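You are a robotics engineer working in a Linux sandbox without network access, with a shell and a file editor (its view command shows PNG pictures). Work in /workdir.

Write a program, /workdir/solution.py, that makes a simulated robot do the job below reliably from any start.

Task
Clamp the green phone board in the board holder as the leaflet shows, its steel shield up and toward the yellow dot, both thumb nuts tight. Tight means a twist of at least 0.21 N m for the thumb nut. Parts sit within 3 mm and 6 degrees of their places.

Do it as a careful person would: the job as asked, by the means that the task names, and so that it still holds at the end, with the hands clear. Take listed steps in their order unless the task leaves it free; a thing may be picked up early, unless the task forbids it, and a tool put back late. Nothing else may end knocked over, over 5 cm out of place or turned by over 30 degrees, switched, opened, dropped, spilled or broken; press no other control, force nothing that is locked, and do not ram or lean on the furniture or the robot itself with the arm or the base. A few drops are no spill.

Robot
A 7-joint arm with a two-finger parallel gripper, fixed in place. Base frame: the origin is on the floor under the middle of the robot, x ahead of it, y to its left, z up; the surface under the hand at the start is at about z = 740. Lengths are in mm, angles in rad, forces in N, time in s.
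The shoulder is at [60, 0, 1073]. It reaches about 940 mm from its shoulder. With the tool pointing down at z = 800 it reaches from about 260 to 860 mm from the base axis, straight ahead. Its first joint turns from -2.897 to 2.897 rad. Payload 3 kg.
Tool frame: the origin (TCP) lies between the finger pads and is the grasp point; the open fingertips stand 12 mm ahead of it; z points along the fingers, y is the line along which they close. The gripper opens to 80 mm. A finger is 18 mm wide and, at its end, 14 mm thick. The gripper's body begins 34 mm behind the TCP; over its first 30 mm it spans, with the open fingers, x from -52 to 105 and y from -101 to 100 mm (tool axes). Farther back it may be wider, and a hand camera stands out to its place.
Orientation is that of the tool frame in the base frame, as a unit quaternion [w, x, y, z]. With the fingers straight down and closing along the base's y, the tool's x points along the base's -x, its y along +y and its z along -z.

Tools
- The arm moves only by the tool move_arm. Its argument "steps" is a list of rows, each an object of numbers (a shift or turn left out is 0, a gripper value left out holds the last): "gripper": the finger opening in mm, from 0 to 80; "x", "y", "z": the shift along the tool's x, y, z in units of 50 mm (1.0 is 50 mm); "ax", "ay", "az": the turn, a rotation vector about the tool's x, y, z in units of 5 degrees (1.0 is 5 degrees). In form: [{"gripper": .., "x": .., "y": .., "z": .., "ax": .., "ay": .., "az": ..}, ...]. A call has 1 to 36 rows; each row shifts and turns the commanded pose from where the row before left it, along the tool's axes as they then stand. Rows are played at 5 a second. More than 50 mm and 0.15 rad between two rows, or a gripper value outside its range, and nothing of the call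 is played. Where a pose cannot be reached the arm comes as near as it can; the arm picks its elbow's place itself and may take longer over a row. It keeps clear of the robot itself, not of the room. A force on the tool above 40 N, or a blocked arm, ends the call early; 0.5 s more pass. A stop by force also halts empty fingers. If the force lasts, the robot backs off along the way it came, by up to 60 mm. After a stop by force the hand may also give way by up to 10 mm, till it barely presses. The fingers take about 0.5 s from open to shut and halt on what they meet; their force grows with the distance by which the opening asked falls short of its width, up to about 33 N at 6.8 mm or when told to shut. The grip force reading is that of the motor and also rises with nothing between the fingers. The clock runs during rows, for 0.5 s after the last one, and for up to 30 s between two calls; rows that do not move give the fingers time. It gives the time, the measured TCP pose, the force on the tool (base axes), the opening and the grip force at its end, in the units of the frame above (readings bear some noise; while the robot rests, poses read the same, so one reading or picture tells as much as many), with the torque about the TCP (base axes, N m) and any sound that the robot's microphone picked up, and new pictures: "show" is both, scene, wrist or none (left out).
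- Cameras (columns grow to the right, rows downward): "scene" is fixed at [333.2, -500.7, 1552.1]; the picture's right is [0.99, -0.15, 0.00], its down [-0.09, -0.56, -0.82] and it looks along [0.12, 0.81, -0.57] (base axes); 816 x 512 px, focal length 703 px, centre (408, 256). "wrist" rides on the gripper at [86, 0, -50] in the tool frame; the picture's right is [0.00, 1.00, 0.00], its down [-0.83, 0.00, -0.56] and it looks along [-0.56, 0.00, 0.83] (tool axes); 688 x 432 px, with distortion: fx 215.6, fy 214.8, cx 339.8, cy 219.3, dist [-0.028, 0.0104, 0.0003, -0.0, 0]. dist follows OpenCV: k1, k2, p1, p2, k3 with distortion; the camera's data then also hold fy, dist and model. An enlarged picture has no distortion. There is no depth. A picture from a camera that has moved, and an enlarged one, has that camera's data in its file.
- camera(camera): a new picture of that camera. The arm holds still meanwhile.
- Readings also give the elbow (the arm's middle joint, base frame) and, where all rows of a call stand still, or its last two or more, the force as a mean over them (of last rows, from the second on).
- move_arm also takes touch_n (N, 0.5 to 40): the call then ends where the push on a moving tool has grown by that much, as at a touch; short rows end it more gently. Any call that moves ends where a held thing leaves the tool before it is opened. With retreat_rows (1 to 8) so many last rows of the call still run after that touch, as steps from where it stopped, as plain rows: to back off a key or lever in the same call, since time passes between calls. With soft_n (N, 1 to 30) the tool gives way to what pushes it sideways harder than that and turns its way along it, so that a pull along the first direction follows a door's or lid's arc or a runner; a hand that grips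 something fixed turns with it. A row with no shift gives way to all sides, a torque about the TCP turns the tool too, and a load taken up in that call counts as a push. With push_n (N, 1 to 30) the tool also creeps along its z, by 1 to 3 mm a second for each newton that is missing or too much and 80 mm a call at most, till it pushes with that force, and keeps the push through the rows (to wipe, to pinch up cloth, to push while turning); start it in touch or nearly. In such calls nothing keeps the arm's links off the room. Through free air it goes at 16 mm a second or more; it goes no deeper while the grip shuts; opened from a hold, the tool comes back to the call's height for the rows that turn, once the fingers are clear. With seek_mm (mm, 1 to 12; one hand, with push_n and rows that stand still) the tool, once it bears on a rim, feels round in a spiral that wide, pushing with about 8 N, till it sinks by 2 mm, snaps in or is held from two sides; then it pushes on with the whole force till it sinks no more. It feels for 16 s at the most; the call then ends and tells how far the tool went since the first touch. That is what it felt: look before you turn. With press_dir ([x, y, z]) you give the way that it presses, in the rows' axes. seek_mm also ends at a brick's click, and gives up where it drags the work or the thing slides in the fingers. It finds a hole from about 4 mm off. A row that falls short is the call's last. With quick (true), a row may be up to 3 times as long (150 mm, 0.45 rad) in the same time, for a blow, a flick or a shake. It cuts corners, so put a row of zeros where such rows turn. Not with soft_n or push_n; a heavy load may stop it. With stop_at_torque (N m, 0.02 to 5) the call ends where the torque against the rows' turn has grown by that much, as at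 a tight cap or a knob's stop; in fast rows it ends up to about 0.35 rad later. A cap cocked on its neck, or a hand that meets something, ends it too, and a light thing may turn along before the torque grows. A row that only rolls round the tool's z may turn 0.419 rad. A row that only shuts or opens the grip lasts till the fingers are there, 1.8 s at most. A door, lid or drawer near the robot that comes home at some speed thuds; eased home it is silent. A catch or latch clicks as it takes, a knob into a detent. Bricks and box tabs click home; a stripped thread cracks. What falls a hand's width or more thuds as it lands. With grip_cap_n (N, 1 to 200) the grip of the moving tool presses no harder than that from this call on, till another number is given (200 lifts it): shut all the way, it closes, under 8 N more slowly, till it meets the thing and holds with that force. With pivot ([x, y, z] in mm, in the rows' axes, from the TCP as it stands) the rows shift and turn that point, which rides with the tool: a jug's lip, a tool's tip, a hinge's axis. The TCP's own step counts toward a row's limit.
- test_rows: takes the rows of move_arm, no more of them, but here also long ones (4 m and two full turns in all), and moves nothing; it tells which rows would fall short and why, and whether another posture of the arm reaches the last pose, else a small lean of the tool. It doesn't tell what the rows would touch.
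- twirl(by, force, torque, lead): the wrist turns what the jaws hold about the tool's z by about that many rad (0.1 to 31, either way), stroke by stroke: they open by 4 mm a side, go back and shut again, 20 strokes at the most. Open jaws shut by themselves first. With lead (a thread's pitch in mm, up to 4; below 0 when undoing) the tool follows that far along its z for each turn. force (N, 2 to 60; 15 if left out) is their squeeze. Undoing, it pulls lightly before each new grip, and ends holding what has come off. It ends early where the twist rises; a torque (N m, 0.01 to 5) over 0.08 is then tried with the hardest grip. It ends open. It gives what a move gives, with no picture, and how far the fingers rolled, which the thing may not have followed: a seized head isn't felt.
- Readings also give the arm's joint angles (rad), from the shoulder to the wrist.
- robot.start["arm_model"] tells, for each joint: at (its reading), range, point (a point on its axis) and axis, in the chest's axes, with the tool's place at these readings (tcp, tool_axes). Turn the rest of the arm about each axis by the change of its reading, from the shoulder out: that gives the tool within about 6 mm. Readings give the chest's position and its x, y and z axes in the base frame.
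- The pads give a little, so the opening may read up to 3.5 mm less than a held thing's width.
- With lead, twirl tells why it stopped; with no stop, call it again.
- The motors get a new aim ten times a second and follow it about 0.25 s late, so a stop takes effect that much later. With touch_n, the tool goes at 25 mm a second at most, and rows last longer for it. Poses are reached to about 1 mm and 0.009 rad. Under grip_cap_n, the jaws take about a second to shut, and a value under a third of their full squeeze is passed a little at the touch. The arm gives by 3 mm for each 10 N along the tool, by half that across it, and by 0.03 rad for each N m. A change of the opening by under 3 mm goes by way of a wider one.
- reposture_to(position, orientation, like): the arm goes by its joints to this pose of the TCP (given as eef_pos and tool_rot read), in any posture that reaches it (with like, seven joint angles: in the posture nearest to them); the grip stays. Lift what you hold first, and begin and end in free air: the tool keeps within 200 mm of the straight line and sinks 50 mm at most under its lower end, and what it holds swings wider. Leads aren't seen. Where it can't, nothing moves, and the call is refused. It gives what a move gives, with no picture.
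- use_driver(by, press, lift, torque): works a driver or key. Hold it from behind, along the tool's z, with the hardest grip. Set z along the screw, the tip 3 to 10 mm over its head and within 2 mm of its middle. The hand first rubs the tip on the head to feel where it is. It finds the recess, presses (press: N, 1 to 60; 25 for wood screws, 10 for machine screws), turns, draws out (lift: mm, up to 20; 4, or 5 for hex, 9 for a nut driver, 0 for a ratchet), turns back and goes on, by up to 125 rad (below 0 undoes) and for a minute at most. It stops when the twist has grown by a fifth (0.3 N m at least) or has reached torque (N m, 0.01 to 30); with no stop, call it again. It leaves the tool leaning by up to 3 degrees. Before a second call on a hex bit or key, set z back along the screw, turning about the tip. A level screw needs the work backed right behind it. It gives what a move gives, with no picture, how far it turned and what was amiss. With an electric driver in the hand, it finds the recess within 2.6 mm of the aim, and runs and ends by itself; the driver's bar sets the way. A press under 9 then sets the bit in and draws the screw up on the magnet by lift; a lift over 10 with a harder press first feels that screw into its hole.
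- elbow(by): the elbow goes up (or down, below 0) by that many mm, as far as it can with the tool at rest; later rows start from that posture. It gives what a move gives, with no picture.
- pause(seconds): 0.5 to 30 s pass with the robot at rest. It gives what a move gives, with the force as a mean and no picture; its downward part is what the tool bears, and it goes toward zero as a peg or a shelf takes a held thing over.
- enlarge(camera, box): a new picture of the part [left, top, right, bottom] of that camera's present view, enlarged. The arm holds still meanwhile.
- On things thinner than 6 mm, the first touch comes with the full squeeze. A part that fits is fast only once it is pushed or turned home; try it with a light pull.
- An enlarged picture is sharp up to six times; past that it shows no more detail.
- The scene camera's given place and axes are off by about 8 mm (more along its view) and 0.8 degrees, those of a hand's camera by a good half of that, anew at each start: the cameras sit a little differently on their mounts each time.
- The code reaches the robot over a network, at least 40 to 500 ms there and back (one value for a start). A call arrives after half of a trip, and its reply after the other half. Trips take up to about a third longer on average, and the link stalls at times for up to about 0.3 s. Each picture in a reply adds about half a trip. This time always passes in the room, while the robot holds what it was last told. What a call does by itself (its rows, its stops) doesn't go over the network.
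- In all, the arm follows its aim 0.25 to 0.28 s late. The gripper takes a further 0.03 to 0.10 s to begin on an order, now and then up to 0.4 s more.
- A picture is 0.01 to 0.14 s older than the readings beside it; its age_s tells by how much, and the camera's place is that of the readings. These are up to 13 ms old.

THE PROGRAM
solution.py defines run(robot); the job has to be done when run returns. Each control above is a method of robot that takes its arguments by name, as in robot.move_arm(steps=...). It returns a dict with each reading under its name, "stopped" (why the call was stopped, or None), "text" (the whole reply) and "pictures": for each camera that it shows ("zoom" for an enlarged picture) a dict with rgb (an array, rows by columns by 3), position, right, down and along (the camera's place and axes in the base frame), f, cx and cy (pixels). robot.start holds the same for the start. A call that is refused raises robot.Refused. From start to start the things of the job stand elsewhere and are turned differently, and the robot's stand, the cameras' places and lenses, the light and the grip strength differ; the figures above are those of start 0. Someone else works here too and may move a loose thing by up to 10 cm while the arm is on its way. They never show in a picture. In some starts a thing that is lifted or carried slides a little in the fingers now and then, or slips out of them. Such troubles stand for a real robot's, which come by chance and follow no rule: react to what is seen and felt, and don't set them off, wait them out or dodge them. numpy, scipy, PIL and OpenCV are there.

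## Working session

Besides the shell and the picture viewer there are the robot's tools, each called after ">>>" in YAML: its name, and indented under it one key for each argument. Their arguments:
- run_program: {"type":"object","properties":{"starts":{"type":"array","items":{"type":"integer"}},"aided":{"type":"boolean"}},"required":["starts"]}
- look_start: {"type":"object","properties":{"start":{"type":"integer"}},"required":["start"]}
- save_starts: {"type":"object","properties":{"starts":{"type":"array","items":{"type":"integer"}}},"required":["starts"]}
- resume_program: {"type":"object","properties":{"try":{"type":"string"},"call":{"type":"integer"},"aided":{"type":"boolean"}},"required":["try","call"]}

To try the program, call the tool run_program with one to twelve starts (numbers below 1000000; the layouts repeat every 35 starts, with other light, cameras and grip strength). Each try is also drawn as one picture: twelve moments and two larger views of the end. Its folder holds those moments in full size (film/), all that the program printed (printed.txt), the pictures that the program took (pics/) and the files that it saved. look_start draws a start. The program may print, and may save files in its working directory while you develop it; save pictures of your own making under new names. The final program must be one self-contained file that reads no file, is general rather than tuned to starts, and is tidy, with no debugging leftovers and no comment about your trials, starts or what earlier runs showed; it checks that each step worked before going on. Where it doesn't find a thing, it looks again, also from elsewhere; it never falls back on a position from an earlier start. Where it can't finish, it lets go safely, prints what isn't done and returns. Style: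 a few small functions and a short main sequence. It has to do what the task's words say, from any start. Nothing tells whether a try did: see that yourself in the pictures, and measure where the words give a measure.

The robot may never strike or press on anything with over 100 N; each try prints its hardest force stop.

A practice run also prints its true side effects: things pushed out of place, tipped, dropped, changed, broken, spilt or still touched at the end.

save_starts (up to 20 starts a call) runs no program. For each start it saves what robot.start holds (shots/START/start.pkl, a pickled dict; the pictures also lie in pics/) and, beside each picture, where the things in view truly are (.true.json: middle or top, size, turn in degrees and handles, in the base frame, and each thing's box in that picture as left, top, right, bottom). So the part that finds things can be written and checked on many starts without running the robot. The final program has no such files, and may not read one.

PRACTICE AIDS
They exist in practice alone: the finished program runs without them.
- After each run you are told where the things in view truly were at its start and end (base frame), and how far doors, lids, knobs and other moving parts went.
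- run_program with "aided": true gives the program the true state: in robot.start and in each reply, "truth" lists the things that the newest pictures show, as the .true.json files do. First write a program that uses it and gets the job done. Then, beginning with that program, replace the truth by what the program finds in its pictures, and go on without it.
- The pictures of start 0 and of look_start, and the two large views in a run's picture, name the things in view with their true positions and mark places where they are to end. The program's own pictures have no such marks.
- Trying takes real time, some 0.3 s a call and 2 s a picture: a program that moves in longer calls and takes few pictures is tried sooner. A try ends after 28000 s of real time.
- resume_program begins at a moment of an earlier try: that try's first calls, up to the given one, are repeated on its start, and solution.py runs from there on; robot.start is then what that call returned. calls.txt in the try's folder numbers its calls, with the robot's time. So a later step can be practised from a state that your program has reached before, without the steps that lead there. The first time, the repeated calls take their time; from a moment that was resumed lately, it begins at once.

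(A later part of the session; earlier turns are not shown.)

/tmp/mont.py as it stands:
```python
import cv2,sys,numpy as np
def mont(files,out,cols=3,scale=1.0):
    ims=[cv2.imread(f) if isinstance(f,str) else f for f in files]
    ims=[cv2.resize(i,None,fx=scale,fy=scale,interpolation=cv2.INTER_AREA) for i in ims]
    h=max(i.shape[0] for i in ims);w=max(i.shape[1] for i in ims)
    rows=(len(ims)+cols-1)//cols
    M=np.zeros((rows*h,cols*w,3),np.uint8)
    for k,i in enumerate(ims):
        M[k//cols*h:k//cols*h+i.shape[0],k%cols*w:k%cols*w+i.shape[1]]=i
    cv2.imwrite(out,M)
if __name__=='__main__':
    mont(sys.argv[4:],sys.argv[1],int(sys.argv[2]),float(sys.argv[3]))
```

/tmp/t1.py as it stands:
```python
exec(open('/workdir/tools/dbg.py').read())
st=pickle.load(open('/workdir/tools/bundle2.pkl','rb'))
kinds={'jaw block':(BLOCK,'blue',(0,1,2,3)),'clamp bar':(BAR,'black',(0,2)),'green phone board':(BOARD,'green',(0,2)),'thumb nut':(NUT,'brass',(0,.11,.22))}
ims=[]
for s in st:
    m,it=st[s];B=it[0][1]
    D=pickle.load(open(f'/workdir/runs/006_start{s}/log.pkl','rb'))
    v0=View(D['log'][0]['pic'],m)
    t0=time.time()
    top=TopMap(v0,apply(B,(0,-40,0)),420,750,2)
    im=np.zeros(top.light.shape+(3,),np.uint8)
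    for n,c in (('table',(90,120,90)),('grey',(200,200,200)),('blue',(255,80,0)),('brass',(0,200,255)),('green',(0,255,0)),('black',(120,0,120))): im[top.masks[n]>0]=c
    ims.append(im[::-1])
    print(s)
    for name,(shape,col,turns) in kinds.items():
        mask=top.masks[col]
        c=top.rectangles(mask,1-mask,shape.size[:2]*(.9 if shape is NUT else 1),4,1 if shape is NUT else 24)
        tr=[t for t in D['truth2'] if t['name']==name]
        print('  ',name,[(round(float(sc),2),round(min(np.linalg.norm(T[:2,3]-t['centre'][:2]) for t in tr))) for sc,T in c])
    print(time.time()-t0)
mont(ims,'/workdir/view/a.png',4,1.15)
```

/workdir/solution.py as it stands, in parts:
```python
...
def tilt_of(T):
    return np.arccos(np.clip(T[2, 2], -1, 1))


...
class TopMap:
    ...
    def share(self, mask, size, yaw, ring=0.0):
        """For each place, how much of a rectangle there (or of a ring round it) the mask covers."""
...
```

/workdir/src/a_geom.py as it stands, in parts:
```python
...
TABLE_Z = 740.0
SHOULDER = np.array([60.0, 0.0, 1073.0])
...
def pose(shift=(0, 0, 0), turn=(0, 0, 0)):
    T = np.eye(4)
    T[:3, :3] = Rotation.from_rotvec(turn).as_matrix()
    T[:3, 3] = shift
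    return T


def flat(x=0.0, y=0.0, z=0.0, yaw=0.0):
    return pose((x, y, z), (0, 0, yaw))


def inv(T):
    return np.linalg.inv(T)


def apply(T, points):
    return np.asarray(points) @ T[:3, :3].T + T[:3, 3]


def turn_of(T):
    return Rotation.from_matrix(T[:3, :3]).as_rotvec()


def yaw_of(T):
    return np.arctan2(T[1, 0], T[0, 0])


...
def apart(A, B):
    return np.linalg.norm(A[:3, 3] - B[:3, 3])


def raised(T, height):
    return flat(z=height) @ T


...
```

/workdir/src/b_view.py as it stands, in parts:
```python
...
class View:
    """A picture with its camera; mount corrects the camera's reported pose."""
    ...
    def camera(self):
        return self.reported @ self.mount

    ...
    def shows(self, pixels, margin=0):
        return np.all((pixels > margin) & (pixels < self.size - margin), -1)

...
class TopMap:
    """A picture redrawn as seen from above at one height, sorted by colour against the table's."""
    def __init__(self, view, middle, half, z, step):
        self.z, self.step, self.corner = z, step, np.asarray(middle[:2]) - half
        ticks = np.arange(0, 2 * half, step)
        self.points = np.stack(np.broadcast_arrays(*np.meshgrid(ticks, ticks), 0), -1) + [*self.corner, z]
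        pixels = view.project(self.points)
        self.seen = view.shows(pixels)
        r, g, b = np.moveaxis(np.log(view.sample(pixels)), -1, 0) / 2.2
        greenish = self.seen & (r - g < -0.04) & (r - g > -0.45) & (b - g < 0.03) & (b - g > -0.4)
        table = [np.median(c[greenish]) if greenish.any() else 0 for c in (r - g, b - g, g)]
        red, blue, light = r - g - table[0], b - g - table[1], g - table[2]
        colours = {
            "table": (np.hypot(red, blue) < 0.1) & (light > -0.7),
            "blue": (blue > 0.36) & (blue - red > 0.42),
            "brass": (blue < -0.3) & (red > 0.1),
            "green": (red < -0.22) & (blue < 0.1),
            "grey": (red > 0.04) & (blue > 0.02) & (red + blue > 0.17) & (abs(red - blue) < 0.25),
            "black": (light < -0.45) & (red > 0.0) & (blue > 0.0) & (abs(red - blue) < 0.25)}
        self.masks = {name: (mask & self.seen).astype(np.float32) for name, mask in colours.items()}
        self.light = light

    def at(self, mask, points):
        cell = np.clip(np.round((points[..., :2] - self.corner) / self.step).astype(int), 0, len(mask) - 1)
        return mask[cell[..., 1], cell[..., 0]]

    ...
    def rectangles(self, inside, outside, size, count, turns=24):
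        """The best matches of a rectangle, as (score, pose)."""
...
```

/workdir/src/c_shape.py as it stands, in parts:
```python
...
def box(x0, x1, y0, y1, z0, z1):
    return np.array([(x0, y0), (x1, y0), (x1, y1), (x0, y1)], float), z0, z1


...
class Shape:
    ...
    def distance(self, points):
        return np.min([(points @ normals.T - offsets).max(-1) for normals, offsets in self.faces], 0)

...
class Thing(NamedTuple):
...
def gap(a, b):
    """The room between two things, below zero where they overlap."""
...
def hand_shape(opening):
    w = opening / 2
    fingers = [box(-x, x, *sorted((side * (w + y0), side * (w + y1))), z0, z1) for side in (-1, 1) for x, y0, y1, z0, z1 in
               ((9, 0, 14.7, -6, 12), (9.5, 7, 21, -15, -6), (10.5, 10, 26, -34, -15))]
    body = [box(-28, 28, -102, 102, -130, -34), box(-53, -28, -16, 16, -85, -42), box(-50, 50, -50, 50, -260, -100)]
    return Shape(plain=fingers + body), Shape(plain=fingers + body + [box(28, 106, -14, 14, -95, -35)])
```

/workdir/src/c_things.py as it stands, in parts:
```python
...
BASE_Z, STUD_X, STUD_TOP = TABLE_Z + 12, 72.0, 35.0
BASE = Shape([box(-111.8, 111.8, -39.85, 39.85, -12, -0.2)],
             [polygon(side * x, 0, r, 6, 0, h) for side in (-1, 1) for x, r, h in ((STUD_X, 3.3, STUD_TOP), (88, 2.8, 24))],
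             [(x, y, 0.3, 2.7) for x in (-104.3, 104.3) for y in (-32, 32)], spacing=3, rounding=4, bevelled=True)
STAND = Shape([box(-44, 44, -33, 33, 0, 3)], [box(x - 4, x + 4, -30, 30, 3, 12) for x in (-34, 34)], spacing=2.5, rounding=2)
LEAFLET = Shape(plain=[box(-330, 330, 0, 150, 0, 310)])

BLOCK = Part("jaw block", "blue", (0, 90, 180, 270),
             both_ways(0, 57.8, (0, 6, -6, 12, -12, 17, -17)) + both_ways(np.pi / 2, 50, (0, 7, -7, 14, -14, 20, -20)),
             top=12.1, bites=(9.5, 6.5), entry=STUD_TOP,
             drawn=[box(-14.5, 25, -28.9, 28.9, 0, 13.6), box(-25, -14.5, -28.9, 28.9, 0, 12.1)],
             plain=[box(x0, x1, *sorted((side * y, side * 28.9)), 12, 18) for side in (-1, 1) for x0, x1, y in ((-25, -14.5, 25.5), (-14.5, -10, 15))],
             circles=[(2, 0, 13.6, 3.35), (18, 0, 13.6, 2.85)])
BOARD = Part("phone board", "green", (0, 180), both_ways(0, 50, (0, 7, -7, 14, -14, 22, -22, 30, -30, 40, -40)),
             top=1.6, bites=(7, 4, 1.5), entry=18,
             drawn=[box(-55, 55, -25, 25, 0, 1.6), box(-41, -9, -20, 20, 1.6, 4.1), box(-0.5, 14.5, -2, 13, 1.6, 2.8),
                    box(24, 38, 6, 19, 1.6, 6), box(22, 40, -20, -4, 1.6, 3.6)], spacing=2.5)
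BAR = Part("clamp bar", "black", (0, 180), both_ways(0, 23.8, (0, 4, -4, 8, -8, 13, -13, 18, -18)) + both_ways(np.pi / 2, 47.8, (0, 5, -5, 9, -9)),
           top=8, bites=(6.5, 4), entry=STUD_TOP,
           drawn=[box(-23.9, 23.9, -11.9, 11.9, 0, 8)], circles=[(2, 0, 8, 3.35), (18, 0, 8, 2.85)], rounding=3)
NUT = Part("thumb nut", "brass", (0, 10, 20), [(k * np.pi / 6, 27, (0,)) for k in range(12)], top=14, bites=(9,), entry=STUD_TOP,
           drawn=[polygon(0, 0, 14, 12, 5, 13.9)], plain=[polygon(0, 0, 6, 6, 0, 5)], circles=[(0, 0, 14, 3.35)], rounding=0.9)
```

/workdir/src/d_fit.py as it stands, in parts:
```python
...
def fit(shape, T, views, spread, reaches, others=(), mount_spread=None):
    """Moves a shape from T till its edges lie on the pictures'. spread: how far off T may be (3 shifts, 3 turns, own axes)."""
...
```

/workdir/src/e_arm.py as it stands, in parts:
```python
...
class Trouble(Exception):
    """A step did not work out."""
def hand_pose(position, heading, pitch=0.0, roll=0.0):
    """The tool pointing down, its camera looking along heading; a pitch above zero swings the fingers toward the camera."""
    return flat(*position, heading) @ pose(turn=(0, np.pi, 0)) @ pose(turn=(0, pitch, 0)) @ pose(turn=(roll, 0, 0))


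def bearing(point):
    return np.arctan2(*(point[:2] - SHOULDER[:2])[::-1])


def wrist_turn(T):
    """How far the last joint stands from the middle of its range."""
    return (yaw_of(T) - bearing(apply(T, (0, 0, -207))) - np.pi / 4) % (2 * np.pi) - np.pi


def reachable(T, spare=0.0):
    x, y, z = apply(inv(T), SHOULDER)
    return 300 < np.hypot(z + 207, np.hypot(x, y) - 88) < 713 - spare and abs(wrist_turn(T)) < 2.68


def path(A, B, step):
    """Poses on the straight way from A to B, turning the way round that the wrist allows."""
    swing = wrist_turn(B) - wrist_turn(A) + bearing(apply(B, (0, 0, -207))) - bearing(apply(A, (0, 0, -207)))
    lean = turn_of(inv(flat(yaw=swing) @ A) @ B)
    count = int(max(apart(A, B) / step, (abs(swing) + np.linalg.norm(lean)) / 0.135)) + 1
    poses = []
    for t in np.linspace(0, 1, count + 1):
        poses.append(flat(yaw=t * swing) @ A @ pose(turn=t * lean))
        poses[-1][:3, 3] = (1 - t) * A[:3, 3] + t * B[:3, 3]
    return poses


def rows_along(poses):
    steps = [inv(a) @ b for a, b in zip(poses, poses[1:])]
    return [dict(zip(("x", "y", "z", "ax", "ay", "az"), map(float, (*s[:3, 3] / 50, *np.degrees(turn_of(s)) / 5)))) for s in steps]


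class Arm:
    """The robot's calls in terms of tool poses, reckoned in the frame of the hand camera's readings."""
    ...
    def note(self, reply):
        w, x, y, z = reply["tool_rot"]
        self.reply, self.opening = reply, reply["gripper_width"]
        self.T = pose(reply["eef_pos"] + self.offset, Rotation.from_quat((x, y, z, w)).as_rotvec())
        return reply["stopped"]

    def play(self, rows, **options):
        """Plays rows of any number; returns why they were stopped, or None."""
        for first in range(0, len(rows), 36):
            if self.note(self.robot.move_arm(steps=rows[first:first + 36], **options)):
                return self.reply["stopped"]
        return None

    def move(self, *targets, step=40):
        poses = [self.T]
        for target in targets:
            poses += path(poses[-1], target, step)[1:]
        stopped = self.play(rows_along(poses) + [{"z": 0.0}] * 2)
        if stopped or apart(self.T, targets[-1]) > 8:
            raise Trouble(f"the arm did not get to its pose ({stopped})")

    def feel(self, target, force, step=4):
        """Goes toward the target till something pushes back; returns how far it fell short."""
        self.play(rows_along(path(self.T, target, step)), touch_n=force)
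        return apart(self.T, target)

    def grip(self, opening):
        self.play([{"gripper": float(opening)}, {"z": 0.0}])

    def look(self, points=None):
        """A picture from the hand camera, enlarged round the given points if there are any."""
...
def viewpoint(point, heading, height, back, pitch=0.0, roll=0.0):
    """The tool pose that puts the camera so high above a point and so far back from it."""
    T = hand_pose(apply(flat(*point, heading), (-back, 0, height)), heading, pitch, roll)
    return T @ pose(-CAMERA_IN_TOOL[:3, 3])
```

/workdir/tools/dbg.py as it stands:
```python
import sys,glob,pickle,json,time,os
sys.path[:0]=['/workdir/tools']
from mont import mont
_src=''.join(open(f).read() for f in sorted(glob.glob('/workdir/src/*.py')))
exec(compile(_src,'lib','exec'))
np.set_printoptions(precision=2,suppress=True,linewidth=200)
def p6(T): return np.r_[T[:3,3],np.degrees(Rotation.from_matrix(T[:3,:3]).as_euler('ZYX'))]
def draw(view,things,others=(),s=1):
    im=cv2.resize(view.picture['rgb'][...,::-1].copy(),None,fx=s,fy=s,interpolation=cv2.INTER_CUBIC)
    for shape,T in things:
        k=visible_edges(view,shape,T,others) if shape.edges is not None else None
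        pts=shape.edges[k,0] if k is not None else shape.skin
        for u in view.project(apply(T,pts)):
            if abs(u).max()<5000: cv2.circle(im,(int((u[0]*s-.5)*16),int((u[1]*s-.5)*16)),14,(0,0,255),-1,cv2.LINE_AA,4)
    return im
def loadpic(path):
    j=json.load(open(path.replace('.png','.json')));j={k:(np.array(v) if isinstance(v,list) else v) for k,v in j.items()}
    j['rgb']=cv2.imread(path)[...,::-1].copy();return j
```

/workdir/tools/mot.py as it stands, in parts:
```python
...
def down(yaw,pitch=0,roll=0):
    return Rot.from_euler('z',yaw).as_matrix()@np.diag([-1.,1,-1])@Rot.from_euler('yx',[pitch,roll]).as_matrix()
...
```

```bash
cd /workdir; python - <<'E'
s=open('src/c_things.py').read()
old=s[s.index('             drawn=[box(-55, 55'):s.index('BAR = Part')]
s=s.replace(old,'''             drawn=[box(-55, 55, -25, 25, 1.3, 1.6), box(-39.9, -8.2, -19.8, 19.9, 1.6, 4.4), box(0, 15, -1.9, 13, 1.6, 3),
                    box(24.1, 38, 6.1, 18.9, 1.6, 5.5), box(22.1, 39.9, -19.9, -4.1, 1.6, 3.7)],
             plain=[box(-55, 55, -25, 25, 0, 1.3)], spacing=2.5)
''')
open('src/c_things.py','w').write(s)
s=open('src/b_view.py').read()
s=s.replace('''        self.masks = {name''','''        near_green = cv2.blur(colours["green"].astype(np.float32), 2 * (int(70 / step),)) > 0.06
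        colours["green"] = near_green & ~(colours["table"] | colours["black"] | colours["blue"])
        self.masks = {name''').replace("        self.light = light\n","")
open('src/b_view.py','w').write(s)
E
sed -i 's/top.light.shape/top.seen.shape/' /tmp/t1.py; python /tmp/t1.py | grep board
cat > src/f_bench.py <<'E'
# ---------------------------------------------------------------- finding things

CLEAR_Z = TABLE_Z + 92
LOOKOUTS = ((0, 0, 0), (130, -30, 0.5), (-130, -30, -0.5), (0, -120, 0.9))    # shift and turn from the base
BASE_VIEWS = ((-1.0, 125, 70, 0, 0), (0.2, 190, 90, 0, 0.3), (1.2, 210, 0, 0.45, 0), (2.1, 125, 70, 0, 0), (3.2, 190, 60, 0, -0.3))
LYING = (4, 4, 0.01, 1e-4, 1e-4, 0.1)
ANYHOW = (5, 5, 5, 0.12, 0.12, 0.1)


def merit(found):
    return found.outline + found.circles


def convincing(part, found):
    return found.outline > 0.5 and found.circles > 0.45 if part.on_circle.any() else found.outline > 0.64


def around(thing, margin):
    """The corners of a box with a margin round a thing."""
    shape = thing.shape
    return apply(thing.T, shape.corners + margin * np.sign(shape.corners - shape.corners.mean(0)) * [1, 1, 0.3])


def lookout(base, x=0, y=0, turn=0):
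    return within_reach(viewpoint(apply(base, (x, y, 0)), yaw_of(base) + np.pi / 2 + turn, 370, 110, 0.26))


def facing_robot(T):
    return T if (T - pose(SHOULDER))[:2, 3] @ T[:2, 1] > 0 else T @ flat(yaw=np.pi)


def find_base(arm):
    """Looks for the holder's plate with the scene camera, and then at each likely place with the hand camera."""
    for _ in range(3):
        top = TopMap(View(arm.robot.camera(camera="scene")["pictures"]["scene"]), SHOULDER, 950, BASE_Z, 4)
        for _, guess in top.rectangles(top.masks["grey"], top.masks["table"], BASE.size[:2], 3, 36):
            arm.move(raised(arm.T, max(0, TABLE_Z + 330 - arm.T[2, 3])), lookout(facing_robot(guess)))
            near = TopMap(arm.look(), guess[:3, 3], 230, BASE_Z, 2)
            guess = facing_robot(near.rectangles(near.masks["grey"], 1 - near.masks["grey"], BASE.size[:2], 1, 60)[0][1])
            view = arm.look(around(Thing(BASE, guess), 25))
            found = fit_base(guess, [view])
            if found.outline > 0.6 and found.circles > 0.3:
                return found, view
    raise Trouble("the board holder is not to be seen")


def fit_base(T, views):
    return fit(BASE, T, views, (8, 8, 0.01, 1e-5, 1e-5, 0.03), (12, 6, 3, 1.5, 1.2), mount_spread=(3, 3, 9, 0.009, 0.009, 0.009))


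def measure_base(arm):
    """Views the plate from all sides: that gives its pose and how the hand camera sits on its mount."""
    found, view = find_base(arm)
    views, middle = [view], found.T[:3, 3]
    for heading, *stance in BASE_VIEWS:
        arm.mount = found.mount
        arm.move(within_reach(viewpoint(middle, bearing(middle) + heading, *stance)))
        views.append(arm.look(around(Thing(BASE, found.T), 15)))
        found = fit_base(found.T, views)
    if found.outline < 0.65:
        raise Trouble("the views of the board holder do not agree")
    arm.mount = found.mount
    return found.T


def find_leaflet(view, base):
    """The leaflet leans back from the straight edge where the table's colour ends behind the holder."""
    top = TopMap(view, base[:3, 3], 420, TABLE_Z, 2)
    strip = np.stack(np.meshgrid(np.arange(-150, 151, 6), np.arange(2, 30, 3), 0), -1).reshape(-1, 3)
    edges = [base @ flat(0, y, -12, turn) for y in range(70, 340, 3) for turn in np.arange(-0.6, 0.61, 0.03)]
    edge = max(edges, key=lambda T: np.mean(top.at(top.masks["table"], apply(T, strip * [1, -1, 1])) - top.at(top.masks["table"], apply(T, strip))))
    return Thing(LEAFLET, edge @ pose(turn=(-0.42, 0, 0)))


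def find_dot(view, base):
    """Toward which end of the plate the yellow dot lies: 1 or -1."""
    top = TopMap(view, base[:3, 3], 120, BASE_Z, 1)
    on_plate = apply(inv(base), top.points[top.masks["brass"] > 0])
    on_plate = on_plate[np.all(abs(on_plate[:, :2]) < (60, 37), 1)]
    if len(on_plate) < 25:
        raise Trouble("the yellow dot is not to be seen")
    return np.sign(np.median(on_plate[:, 0]))


def recognise(part, guess, view, others):
    """The part's pose near a guess: lying flat on the table or, failing that, tilted or on top of something."""
    ray = (view.camera - guess)[:3, 3] / (view.camera - guess)[2, 3]
    level = [flat(*guess[:2, 3], TABLE_Z, yaw_of(guess) + turn) for turn in part.lookalikes]
    tilts = [pose(turn=turn) for turn in ((0, 0, 0), (0.3, 0, 0), (-0.3, 0, 0), (0, 0.15, 0), (0, -0.15, 0))]
    stages = [([pose(ray * height) @ T @ tilt for T in level for tilt in tilts], ANYHOW) for height in (7, 20, 32)]
    for starts, spread in [(level, LYING)] * (part is not BOARD) + stages:
        found = max((fit(part, T, [view], spread, (8, 4, 2, 1.2), others) for T in starts), key=merit)
        if convincing(part, found):
            return found.T
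    return None


class Bench:
    """What is known to stand on the table."""

    def __init__(self, arm):
        self.arm, self.base = arm, measure_base(arm)
        self.seated, self.loose, self.stand = [], [], None
        arm.move(lookout(self.base))
        self.leaflet = find_leaflet(arm.look(), self.base)
        dot = find_dot(arm.look(around(Thing(BASE, self.base), 5)), self.base)
        ends = [self.base @ flat(yaw=turn) for turn in (0, np.pi)]
        self.seats = {BLOCK: [end @ flat(STUD_X - 2) for end in ends],
                      BOARD: [ends[int(dot > 0)] @ flat(z=12.1)],
                      BAR: [end @ flat(STUD_X - 2, 0, 13.7) for end in ends],
                      NUT: [end @ flat(STUD_X, 0, 21.7) for end in ends]}

    def free_seats(self, part):
        return [T for T in self.seats[part] if not any(thing.shape is part and apart(thing.T, T) < 20 for thing in self.seated)]

    def things(self, but=None):
        return [thing for thing in (Thing(BASE, self.base), self.leaflet, self.stand, *self.seated, *self.loose) if thing and thing is not but]

    def travel(self, target):
        """Goes up, across and down to a pose; turns the hand over the holder where the straight way nears the leaflet."""
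        start, end = (raised(T, max(0, CLEAR_Z - T[2, 3])) for T in (self.arm.T, target))
        hand = hand_shape(80)[1]
        room = [gap(Thing(hand, T), self.leaflet) if reachable(T) else -99 for T in path(start, end, 25)]
        if min(room) > min(15, room[0] - 2, room[-1] - 2):
            return self.arm.move(start, end, target)
        hub = apply(self.base, (0, -100, max(start[2, 3], end[2, 3]) - BASE_Z))
        self.arm.move(start, *(pose(hub, turn_of(T)) for T in (start, end)), end, target)

    def search(self, part, top):
        """Adds the loose parts of one kind that the picture shows."""
        mask, missing = top.masks[part.colour], len(self.free_seats(part))
        mask = mask * (LEAFLET.distance(apply(inv(self.leaflet.T), top.points * [1, 1, 0] + [0, 0, TABLE_Z + 1])) > 0)
        for score, guess in top.rectangles(mask, 1 - mask, part.size[:2], 6, 1 if part is NUT else 24):
            known = any(thing.shape is part and apart(thing.T, guess) < part.size[1] for thing in self.things())
            if missing and score > 0.45 and not known:
                T = recognise(part, guess, self.arm.look(around(Thing(part, guess), 22)), self.things())
                if T is not None and not any(thing.shape is part and apart(thing.T, T) < 8 for thing in self.things()):
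                    self.loose.append(Thing(part, T))
                    missing -= 1

    def search_stand(self, top):
        black = top.masks["black"]
        guess = top.rectangles(np.maximum(black, 0.6 * top.masks["green"]), 1 - black, STAND.size[:2], 1)[0][1]
        view = self.arm.look(around(Thing(STAND, guess), 25))
        starts = [flat(*guess[:2, 3], TABLE_Z, yaw_of(self.base)) @ flat(x, y) for x in (-12, 0, 12) for y in (-12, 0, 12)]
        found = max((fit(STAND, T, [view], LYING, (8, 4, 2), self.things()) for T in starts), key=merit)
        if found.outline > 0.4:
            self.stand = Thing(STAND, found.T)

    def survey(self, wanted):
        """Finds all loose parts afresh, from one lookout after another till the wanted kind is among them."""
        self.loose = []
        for shift in LOOKOUTS:
            self.arm.grip(80)
            self.travel(lookout(self.base, *shift))
            top = TopMap(self.arm.look(), apply(self.base, (0, -40, 0)), 450, TABLE_Z + 10, 2)
            for part in self.seats:
                self.search(part, top)
            if not self.stand:
                self.search_stand(top)
            if any(thing.shape is wanted for thing in self.loose):
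                return
        raise Trouble(f"no loose {wanted.name} is to be seen")


E
python - <<'E'
s=open('/workdir/src/e_arm.py').read()
s=s.replace('''def path(A, B, step):''','''def within_reach(T):
    """The pose, drawn toward the robot as far as the arm needs."""
    for _ in range(30):
        if not reachable(T, 10):
            T = pose(apply(flat(yaw=bearing(T[:3, 3])), (-10, 0, 0))) @ T
    return T


def path(A, B, step):''')
open('/workdir/src/e_arm.py','w').write(s)
E
cat > /tmp/t5.py <<'E'
exec(open('/workdir/tools/dbg.py').read())
st=pickle.load(open('/workdir/tools/bundle2.pkl','rb'));bo=pickle.load(open('/workdir/tools/boards2.pkl','rb'))
for s in st:
    m,it=st[s];B=it[0][1]
    D=pickle.load(open(f'/workdir/runs/006_start{s}/log.pkl','rb'))
    v0=View(D['log'][0]['pic'],m);t0=time.time()
    L=find_leaflet(v0,B);dot=find_dot(View(D['log'][1]['pic'],m),B)
    top=TopMap(v0,apply(B,(0,-40,0)),450,750,2);black=top.masks['black']
    c=top.rectangles(np.maximum(black, 0.6 * top.masks["green"]), 1 - black, STAND.size[:2], 3)
    v=View([l for l in D['log'] if l['tag']=='zoom green phone board'][0]['pic'],m)
    g=top.rectangles(top.masks['green'],1-top.masks['green'],(110,50),1)[0][1]
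    T=recognise(BOARD,g,v,[])
    print(s,'leaflet',p6(inv(B)@L.T),dot,'stand',[(round(float(a),2),p6(inv(B)@b)[[0,1,3]]) for a,b in c],round(time.time()-t0,1))
    print('     board',p6(T) if T is not None else None,p6(bo[s]) if s in bo else '')
E
python /tmp/t5.py
```

```text
   green phone board [(0.84, 4), (0.45, 49), (0.43, 42), (0.27, 46)]
   green phone board [(0.85, 1), (0.43, 47), (0.43, 44), (0.27, 47)]
   green phone board [(0.82, 3), (0.43, 46), (0.42, 47), (0.26, 43)]
   green phone board [(0.89, 0), (0.47, 45), (0.45, 45), (0.27, 45)]
   green phone board [(0.86, 3), (0.44, 43), (0.43, 48), (0.27, 47)]
   green phone board [(0.85, 2), (0.45, 47), (0.42, 44), (0.26, 44)]
   green phone board [(0.66, 18), (0.38, 28), (0.33, 63), (0.24, 36)]
   green phone board [(0.86, 0), (0.46, 46), (0.43, 45), (0.27, 46)]
1 leaflet [  0.   175.   -12.    13.75   0.   -24.06] -1.0 stand [(0.9, array([  -1.32, -148.9 , -179.95])), (0.66, array([243.02, 228.9 , 135.05])), (0.65, array([-199.63,  227.12,   45.05]))] 1.8
     board [362.86 472.94 746.75 -48.78  -7.16   0.83] [362.72 472.82 747.04 -48.81  -7.14   0.84]
5 leaflet [ -0.   190.   -12.     3.44   0.   -24.06] -1.0 stand [(0.91, array([  -1.38, -148.89, -179.98])), (0.69, array([219.09, 275.45,  75.02])), (0.53, array([-251.82,  211.64,   82.52]))] 1.8
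     board [449.22 416.86 745.99 -54.54   7.07  -0.55] [448.87 417.33 747.44 -54.51   7.35  -0.96]
7 leaflet [  0.   193.   -12.     8.59   0.   -24.06] -1.0 stand [(0.9, array([   1.49, -148.89, -179.96])), (0.65, array([-201.01,  225.73,   45.04])), (0.65, array([  15.73, -276.16, -172.46]))] 2.6
     board [448.94 442.43 749.29 -33.34   2.97 -13.59] [448.79 442.52 749.28 -33.34   2.8  -13.74]
10 leaflet [  0.   187.   -12.     0.     0.   -24.06] -1.0 stand [(0.67, array([ 118.03, -273.98, -172.49])), (0.65, array([ 233.97,  212.03, -179.99])), (0.65, array([   0.01, -148.  , -179.99]))] 2.5
     board [597.5  302.39 751.92 -78.46  -0.49   0.45] [597.46 302.43 751.82 -78.46   0.03   0.39]
13 leaflet [  0.   178.   -12.     8.59   0.   -24.06] -1.0 stand [(0.88, array([   0.18, -147.48, -179.9 ])), (0.68, array([-188.56,  238.28,  112.6 ])), (0.64, array([245.6 , 240.43,  97.6 ]))] 2.5
     board [515.21 430.13 748.61 -44.44   8.76   0.54] [515.24 430.07 748.5  -44.48   8.98   0.26]
16 leaflet [  0.   184.   -12.    -5.16   0.   -24.06] -1.0 stand [(0.84, array([   0.19, -147.48, -179.9 ])), (0.63, array([-487.79, -104.5 ,  120.1 ])), (0.61, array([-235.24,  231.12,  172.6 ]))] 2.5
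     board [437.39 426.14 750.42 -20.17  -6.18  14.02] [437.71 426.52 752.1  -20.02  -6.55  14.14]
18 leaflet [  0.   175.   -12.    -1.72   0.   -24.06] -1.0 stand [(0.81, array([   1.53, -148.89, -179.94])), (0.68, array([-186.94,  217.19,  112.56])), (0.67, array([-208.22,  277.98,   82.56]))] 3.0
     board None 
19 leaflet [ -0.   169.   -12.     5.16   0.   -24.06] -1.0 stand [(0.84, array([  -2.67, -147.48, -179.92])), (0.72, array([-189.87,  214.29,  112.58])), (0.68, array([218.84, 210.63,  67.58]))] 2.0
     board [378.87 441.47 749.91 -76.16  -8.26   5.65] [379.03 441.3  750.76 -76.    -8.99   5.71]
```

```bash
cd /workdir; python - <<'E'
s=open('src/f_bench.py').read()
s=s.replace('''    stages = [([pose(ray * height) @ T @ tilt for T in level for tilt in tilts], ANYHOW) for height in (7, 20, 32)]
''','''    stages = [([pose(ray * height + shift * guess[:3, 0]) @ T @ tilt for T in level for tilt in tilts], ANYHOW)
              for height, shift in ((7, 0), (7, 15), (7, -15), (20, 0), (32, 0))]
''')
old=s[s.index('    def search(self'):]
new='''    def search(self, part):
        """Adds the loose parts of one kind that the last lookout shows."""
        mask, missing = self.top.masks[part.colour], len(self.free_seats(part))
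        for score, guess in self.top.rectangles(mask, 1 - mask, part.size[:2], 6, 1 if part is NUT else 24):
            if missing and score > 0.45 and not self.knows(part, guess, part.size[1]):
                T = recognise(part, guess, self.arm.look(around(Thing(part, guess), 25)), self.things())
                if T is not None and not self.knows(part, T, 8):
                    self.loose.append(Thing(part, T))
                    missing -= 1

    def search_stand(self):
        """The stand on which the board lies, and which it may hide for the most part."""
        black = self.top.masks["black"]
        for _, guess in self.top.rectangles(np.maximum(black, 0.6 * self.top.masks["green"]), 1 - black, STAND.size[:2], 3):
            view = self.arm.look(around(Thing(STAND, guess), 25))
            starts = [flat(*guess[:2, 3], TABLE_Z, yaw_of(guess)) @ flat(x, y) for x in (-12, 0, 12) for y in (-12, 0, 12)]
            found = max((fit(STAND, T, [view], LYING, (8, 4, 2), self.things()) for T in starts), key=merit)
            if found.outline > 0.5:
                return Thing(STAND, found.T)
        return None

    def survey(self, wanted):
        """Finds the loose parts afresh, from one lookout after another till the wanted kind is among them."""
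        self.loose = []
        for shift in LOOKOUTS:
            self.travel(lookout(self.base, *shift))
            self.arm.grip(80)
            self.top = TopMap(self.arm.look(), apply(self.base, (0, -40, 0)), 450, TABLE_Z + 10, 2)
            before_leaflet = apply(inv(self.leaflet.T), self.top.points)[..., 1] < 0
            self.top.masks = {name: mask * before_leaflet for name, mask in self.top.masks.items()}
            for part in self.seats:
                self.search(part)
            self.stand = self.stand or self.search_stand()
            if any(thing.shape is wanted for thing in self.loose):
                return
        raise Trouble(f"no loose {wanted.name} is to be seen")


'''
s=s.replace(old,new)
s=s.replace('''        return [T for T in self.seats[part] if not any(thing.shape is part and apart(thing.T, T) < 20 for thing in self.seated)]
''','''        return [T for T in self.seats[part] if not any(thing.shape is part and apart(thing.T, T) < 20 for thing in self.seated)]

    def knows(self, part, T, within):
        return any(thing.shape is part and apart(thing.T, T) < within for thing in self.things())
''')
s=s.replace("self.seated, self.loose, self.stand = [], [], None","self.seated, self.loose, self.stand, self.top = [], [], None, None")
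open('src/f_bench.py','w').write(s)
s=open('src/c_things.py').read()
s=s.replace("box(-330, 330, 0, 150, 0, 310)","box(-330, 330, -7, 150, 0, 310)")
open('src/c_things.py','w').write(s)
s=open('src/c_shape.py').read()
s=s.replace("body = [box(-28, 28, -102, 102, -130, -34), box(-53, -28, -16, 16, -85, -42)","body = [box(-30, 30, -104, 104, -130, -32), box(-55, -30, -18, 18, -85, -39)").replace("box(28, 106, -14, 14, -95, -35)","box(30, 108, -17, 17, -95, -32)")
open('src/c_shape.py','w').write(s)
s=open('src/e_arm.py').read()
s=s.replace('''    def feel(self''','''    def settle(self, target):
        """Goes to a pose close by, and corrects till it is met."""
        for _ in range(5):
            self.move(target)
            if apart(self.T, target) < 0.35:
                return

    def feel(self''')
open('src/e_arm.py','w').write(s)
E
cat > src/g_plan.py <<'E'
# ---------------------------------------------------------------- choosing grasps and places

PITCHES = (0, 0.15, -0.15, 0.3, -0.3, 0.45, 0.55)
DETOUR = 60     # the cost of putting a part down on the way, to take it anew


class Grasp(NamedTuple):
    part: Part
    in_hand: np.ndarray
    width: float
    opening: float

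    def hand_at(self, T):
        return T @ inv(self.in_hand)


def grasps(thing):
    """All ways to take a thing that keep the hand above the table, as (cost, grasp), the plainest first."""
    part, found = thing.shape, []
    for (heading, width, places), pitch, bite, spare in itertools.product(part.grips, PITCHES, part.bites, (12, 5)):
        slope = np.arcsin((thing.T @ flat(yaw=heading))[2, 1])
        for place, skew in itertools.product(places, np.linspace(0, slope, 1 + int(abs(slope) / 0.04))):
            uneven, opening = width * np.sin(abs(skew)), round(width + spare)
            height = 12 * np.cos(pitch) + 9 * np.sin(abs(pitch)) - bite - uneven / 2
            T = thing.T @ flat(z=part.top, yaw=heading) @ pose(turn=(-skew, 0, 0)) @ hand_pose((place, 0, height), 0, pitch)
            lift = max(0, TABLE_Z + 0.1 - apply(T, hand_shape(opening)[1].skin)[:, 2].min())
            if bite - lift > 0.7 * min(part.bites) and bite - lift + uneven < 18:
                cost = 25 * abs(pitch) + 0.2 * abs(place) + 60 * abs(skew) + 2 * (part.bites[0] - bite + lift) + 0.5 * (12 - spare)
                found.append((cost, Grasp(part, inv(raised(T, lift)) @ thing.T, width, opening)))
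    return sorted(found, key=lambda option: option[0])


def crowding(things, T, opening):
    """The cost of bringing the hand down to a pose: it grows as the room shrinks, and is endless where it cannot be done."""
    hand = Thing(hand_shape(opening)[1], T)
    if not (reachable(T) and reachable(raised(T, 60))) or apply(T, hand.shape.skin)[:, 2].min() < TABLE_Z - 2:
        return np.inf
    room = min(gap(hand, thing) for thing in things)
    return np.inf if room < 0.4 else 0.4 * max(0, 5 - room) ** 2 + 0.3 * abs(wrist_turn(T))


def best_place(things, grasp, places):
    """Of places given as (cost, pose), the one where the held part is best put: (cost, pose)."""
    options = [(cost + crowding(things, grasp.hand_at(T), round(grasp.width + 6)), T) for cost, T in places]
    return min(options, key=lambda option: option[0], default=(np.inf, None))


def open_seats(bench, part):
    return [(0, T @ flat(yaw=k * np.pi / 3)) for T in bench.free_seats(part) for k in range(6 if part is NUT else 1)]


def spare_places(bench, part):
    """Where a part can wait for a better grasp: the board's stand, and bare spots of the table in easy reach."""
    top, middle = bench.top, apply(bench.base, (0, -120, 0))
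    bare = top.share(top.masks["table"], 2 * [part.size.max() + 60], 0)[::12, ::12] > 0.98
    spots = sorted(top.points[::12, ::12][bare], key=lambda point: np.linalg.norm(point - middle))[:4]
    yaw = yaw_of(bench.free_seats(part)[0])
    places = [(10 + 3 * abs(turn), flat(*spot[:2], TABLE_Z, yaw + turn)) for spot in spots for turn in (0, 0.75, -0.75, 1.5, -1.5, np.pi)]
    if part is BOARD and bench.stand:
        places += [(0, bench.stand.T @ flat(z=12, yaw=turn)) for turn in (0, np.pi)]
    return places


def best_grasp(bench, thing):
    """The grasp that suits both the thing's place and a seat, or else its place alone: (cost, grasp)."""
    others, best = bench.things(but=thing), (np.inf, None)
    for cost, grasp in grasps(thing):
        if cost < best[0]:
            cost += crowding(others, grasp.hand_at(thing.T), grasp.opening)
        if cost < best[0]:
            cost += min(DETOUR, best_place(others, grasp, open_seats(bench, thing.shape))[0])
        if cost < best[0]:
            best = cost, grasp
    return best


E
cat > src/h_hand.py <<'E'
# ---------------------------------------------------------------- handling parts

def inspect(bench, thing):
    """The thing's pose from a close look, with the hand above or round it."""
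    part, view = thing.shape, bench.arm.look(around(thing, 12))
    lying = tilt_of(thing.T) < 0.03 and abs(thing.T[2, 3] - TABLE_Z) < 1.5
    start = flat(*thing.T[:2, 3], TABLE_Z, yaw_of(thing.T)) if lying else thing.T
    found = fit(part, start, [view], LYING if lying else (3, 3, 3, 0.06, 0.06, 0.06), (6, 3, 1.5, 0.8), bench.things(but=thing))
    if not convincing(part, found):
        raise Trouble(f"the {part.name} is no longer where it was seen")
    return Thing(part, found.T)


def check_hold(bench, grasp):
    """Sees how the part really sits between the pads."""
    arm, part = bench.arm, grasp.part
    if not grasp.width - 6 < arm.opening < grasp.width + 2.5:
        raise Trouble(f"the fingers do not hold the {part.name}")
    view = arm.look(around(Thing(part, arm.T @ grasp.in_hand), 12))
    to_part = abs(grasp.in_hand[:3, :3].T)
    spread = np.r_[to_part @ (4, 1, 4), to_part @ (0.05, 0.1, 0.03)]
    found = fit(part, arm.T @ grasp.in_hand, [view], spread, (6, 3, 1.5, 0.8))
    if not convincing(part, found):
        raise Trouble(f"the {part.name} has shifted in the fingers")
    return grasp._replace(in_hand=inv(arm.T) @ found.T)


def pick(bench, part):
    """Takes the loose part of a kind that is easiest to take."""
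    arm = bench.arm
    bench.survey(part)
    thing = min((thing for thing in bench.loose if thing.shape is part), key=lambda thing: best_grasp(bench, thing)[0])
    bench.loose = [other for other in bench.loose if other is not thing]
    for _ in range(3):
        grasp = best_grasp(bench, thing)[1]
        if grasp is None:
            raise Trouble(f"the hand cannot get at the {part.name}")
        above = raised(grasp.hand_at(thing.T), 55)
        if apart(arm.T, above) < 15 and np.linalg.norm(turn_of(inv(arm.T) @ above)) < 0.2:
            break
        bench.travel(above)
        thing = inspect(bench, thing)
    goal = grasp.hand_at(thing.T)
    arm.grip(grasp.opening)
    arm.settle(raised(goal, 22))
    if arm.feel(goal, 4) > 3:
        raise Trouble(f"the fingers met something beside the {part.name}")
    arm.grip(0)
    return check_hold(bench, grasp._replace(in_hand=inv(arm.T) @ thing.T))


def feed(arm, goal, slack):
    """Lowers the hand to a pose, giving way sideways where the part rubs; tells whether it got within slack of it."""
    for force in (5, 8, 11):
        arm.feel(raised(goal, -1.5), force)
        if arm.T[2, 3] - goal[2, 3] < slack:
            return True
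        goal = flat(*np.clip(0.15 * np.array(arm.reply["force"][:2]), -1, 1)) @ goal
    return False


def release(arm, grasp):
    arm.grip(round(grasp.width + 6))
    arm.move(raised(arm.T, 40))


def put_aside(bench, grasp):
    """Sets the held part down where it can be taken anew."""
    place = best_place(bench.things(), grasp, spare_places(bench, grasp.part))
    if place[0] == np.inf:
        raise Trouble(f"there is no room to put the {grasp.part.name} down")
    bench.travel(grasp.hand_at(raised(place[1], 25)))
    bench.arm.feel(grasp.hand_at(raised(place[1], -8)), 2.5)
    release(bench.arm, grasp)


def put_in(bench, grasp):
    """Lines the held part up over a free seat and feeds it down. Returns where it was let go, or None if it was put aside."""
    arm, part = bench.arm, grasp.part
    for _ in range(4):
        cost, seat = best_place(bench.things(), grasp, open_seats(bench, part))
        if cost == np.inf:
            break
        over = raised(seat, BASE_Z + part.entry + 2 - seat[2, 3])
        bench.travel(grasp.hand_at(raised(over, 14)))
        grasp = check_hold(bench, grasp)
        if best_place(bench.things(), grasp, [(0, seat)])[0] < np.inf:
            arm.settle(grasp.hand_at(over))
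            if feed(arm, grasp.hand_at(seat), 10.5 if part is NUT else 1):
                thing = Thing(part, arm.T @ grasp.in_hand)
                release(arm, grasp)
                return thing
    put_aside(bench, grasp)
    return None


def sits(bench, thing):
    """Whether a close look shows a part level at one of its seats; a nut may still stand high on its stud."""
    part = thing.shape
    found = fit(part, thing.T, [bench.arm.look(around(thing, 12))], (2, 2, 2, 0.04, 0.04, 0.05), (4, 2, 1, 0.8), bench.things(but=thing))
    off = min((inv(seat) @ found.T for seat in bench.seats[part]), key=lambda T: np.linalg.norm(T[:3, 3]))
    placed = np.hypot(*off[:2, 3]) < 2.5 and tilt_of(off) < 0.07
    return convincing(part, found) and placed and (off[2, 3] < 12 if part is NUT else off[2, 3] < 1.8 and abs(yaw_of(off)) < 0.09)


def install(bench, part):
    """Puts one more part of a kind into the holder, starting over where a step goes wrong."""
    for _ in range(8):
        try:
            thing = put_in(bench, pick(bench, part))
            if thing and sits(bench, thing):
                bench.seated.append(thing)
                return thing
        except Trouble as trouble:
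            print("Starting over:", trouble)
            let_go(bench.arm)
    raise Trouble(f"a {part.name} is not in its place")


def let_go(arm):
    """Lowers whatever the fingers may hold till it rests, opens them and lifts the hand."""
    if arm.opening > 5 and arm.reply["finger_force"] > 10:
        arm.feel(raised(arm.T, TABLE_Z + 12 - arm.T[2, 3]), 2.5)
        arm.grip(min(80, arm.opening + 10))
    arm.play(rows_along(path(arm.T, raised(arm.T, max(0, CLEAR_Z - arm.T[2, 3])), 20)))


E
cat > src/i_nut.py <<'E'
# ---------------------------------------------------------------- tightening

def tighten(bench, nut):
    arm = bench.arm
    seat = min(bench.seats[NUT], key=lambda T: apart(T, nut.T))
    height = nut.T[2, 3]
    for _ in range(7):
        goal = hand_pose((*seat[:2, 3], height + 17), bearing(seat[:3, 3]) + np.pi / 4)
        arm.grip(42)
        arm.move(raised(goal, 30))
        start = flat(*seat[:2, 3], height)
        view = arm.look(around(Thing(NUT, start), 12))
        found = max((fit(NUT, start @ flat(yaw=turn), [view], (0.3, 0.3, 3, 0.01, 0.01, 0.1), (5, 2.5, 1.2, 0.8)) for turn in NUT.lookalikes), key=merit)
        height = found.T[2, 3]
        print('NUT', height - BASE_Z, found.outline, found.circles, (inv(seat) @ found.T)[:2, 3])
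        goal[2, 3] = height + 17
        arm.settle(goal)
        stopped = arm.note(arm.robot.twirl(by=14, force=15, torque=0.35, lead=1))
        print(arm.reply['text'])
        height -= 2
        if stopped:
            break
    arm.move(raised(arm.T, 40))


def run(robot):
    arm = Arm(robot)
    try:
        bench = Bench(arm)
        for part in (BLOCK, BLOCK, BOARD, BAR, BAR):
            install(bench, part)
        for _ in range(2):
            tighten(bench, install(bench, NUT))
        bench.travel(lookout(bench.base))
    except Trouble as trouble:
        let_go(arm)
        print("Not done:", trouble)
E
cat > tools/wrap.py <<'E'


# ======== development wrapper
import pickle, time, traceback
np.set_printoptions(precision=2, suppress=True, linewidth=220)
def p6(T): return np.r_[T[:3, 3], np.degrees(Rotation.from_matrix(T[:3, :3]).as_euler('ZYX'))]
_S = dict(arm=None, calls=0, log=[], bench=None)
def say(*a): print(f"[{_S['calls']:3d} {_S['arm'].reply['time'] if _S['arm'] else 0:6.1f}]", *a)
def _wrap(owner, name, after=None, before=None):
    old = owner[name] if isinstance(owner, dict) else getattr(owner, name)
    def new(*a, **k):
        if before: before(*a, **k)
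        r = old(*a, **k)
        if after: after(r, *a, **k)
        return r
    if isinstance(owner, dict): owner[name] = new
    else: setattr(owner, name, new)
_g = globals()
def rel(T): return p6(inv(_S['bench'].base) @ T) if _S['bench'] else p6(T)
_wrap(Arm, '__init__', lambda r, arm, robot: _S.update(arm=arm))
_wrap(Bench, '__init__', lambda r, b, arm: (_S.update(bench=b), say('base', p6(b.base), 'mount', p6(arm.mount), 'leaflet', rel(b.leaflet.T))))
_wrap(Bench, 'survey', lambda r, b, w: say('survey', w.name, [(t.shape.name[-5:], *rel(t.T)[:4].round().astype(int).tolist()) for t in b.loose], 'stand', b.stand and rel(b.stand.T)[:4]))
def _look(v, arm, points=None):
    _S['last'] = v
    v.call = _S['calls']
_wrap(Arm, 'look', _look)
def _fit(r, shape, T, views, spread, reaches, others=(), mount_spread=None):
    _S['fit'] = r
    _S['log'].append(dict(name=getattr(shape, 'name', 'base' if shape is BASE else 'stand'), T=T, call=views[-1].call, spread=spread, reaches=reaches, r=tuple(r), opening=views[-1].opening))
_wrap(_g, 'fit', _fit)
def q(): return f"q={_S['fit'].outline:.2f}/{_S['fit'].circles:.2f}"
_wrap(_g, 'inspect', lambda r, b, t: say(' inspect', rel(r.T), 'moved', p6(inv(t.T) @ r.T), q()))
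_wrap(_g, 'check_hold', lambda r, b, g: say(' hold', p6(inv(r.in_hand)), 'change', p6(inv(g.in_hand) @ r.in_hand), q(), 'w', b.arm.opening))
_wrap(_g, 'best_grasp', lambda r, b, t: say(' grasp', t.shape.name, round(r[0], 1), r[1] and (p6(inv(r[1].in_hand)), r[1].opening)))
_wrap(Arm, 'feel', lambda r, arm, T, f, **k: say('  feel', f, 'off', (arm.T - T)[:3, 3], 'F', arm.reply['force'], arm.reply['ft_torque'], arm.reply['stopped']))
_wrap(Arm, 'settle', lambda r, arm, T: say('  settle off', (arm.T - T)[:3, 3], np.degrees(turn_of(arm.T @ inv(T)))))
_wrap(_g, 'sits', lambda r, b, t: say(' sits', r, rel(_S['fit'].T), 'let go at', rel(t.T), q()))
_wrap(_g, 'put_aside', before=lambda b, g: say(' ASIDE'))
_wrap(_g, 'let_go', before=lambda arm: say(' LET GO', q(), rel(_S['fit'].T), arm.opening, arm.reply['finger_force']))
class _Robot:
    def __init__(self, robot): self._r = robot
    def __getattr__(self, n):
        a = getattr(self._r, n)
        if n in ('start', 'Refused'): return a
        def call(**k):
            _S['calls'] += 1
            r = a(**k)
            if r.get('stopped') and 'touch_n' not in k: say('  STOPPED', n, r['stopped'])
            for w in ('sound', 'sounds', 'heard'):
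                if r.get(w): say('  SOUND', r[w])
            return r
        return call
_run = run
def run(robot):
    t0 = time.process_time()
    try: _run(_Robot(robot))
    except Exception: print(traceback.format_exc())
    say('cpu', round(time.process_time() - t0))
    pickle.dump(_S['log'], open('fits.pkl', 'wb'))
E
cat > tools/build.sh <<'E'
#!/bin/sh
cd /workdir; cat src/*.py > solution.py; [ "$1" = dev ] && cat tools/wrap.py >> solution.py; python -c "import solution" && wc -l solution.py; rm -rf __pycache__
E
chmod +x tools/build.sh; tools/build.sh dev; ls src
```

```text
954 solution.py
a_geom.py
b_view.py
c_shape.py
c_things.py
d_fit.py
e_arm.py
f_bench.py
g_plan.py
h_hand.py
i_nut.py
```

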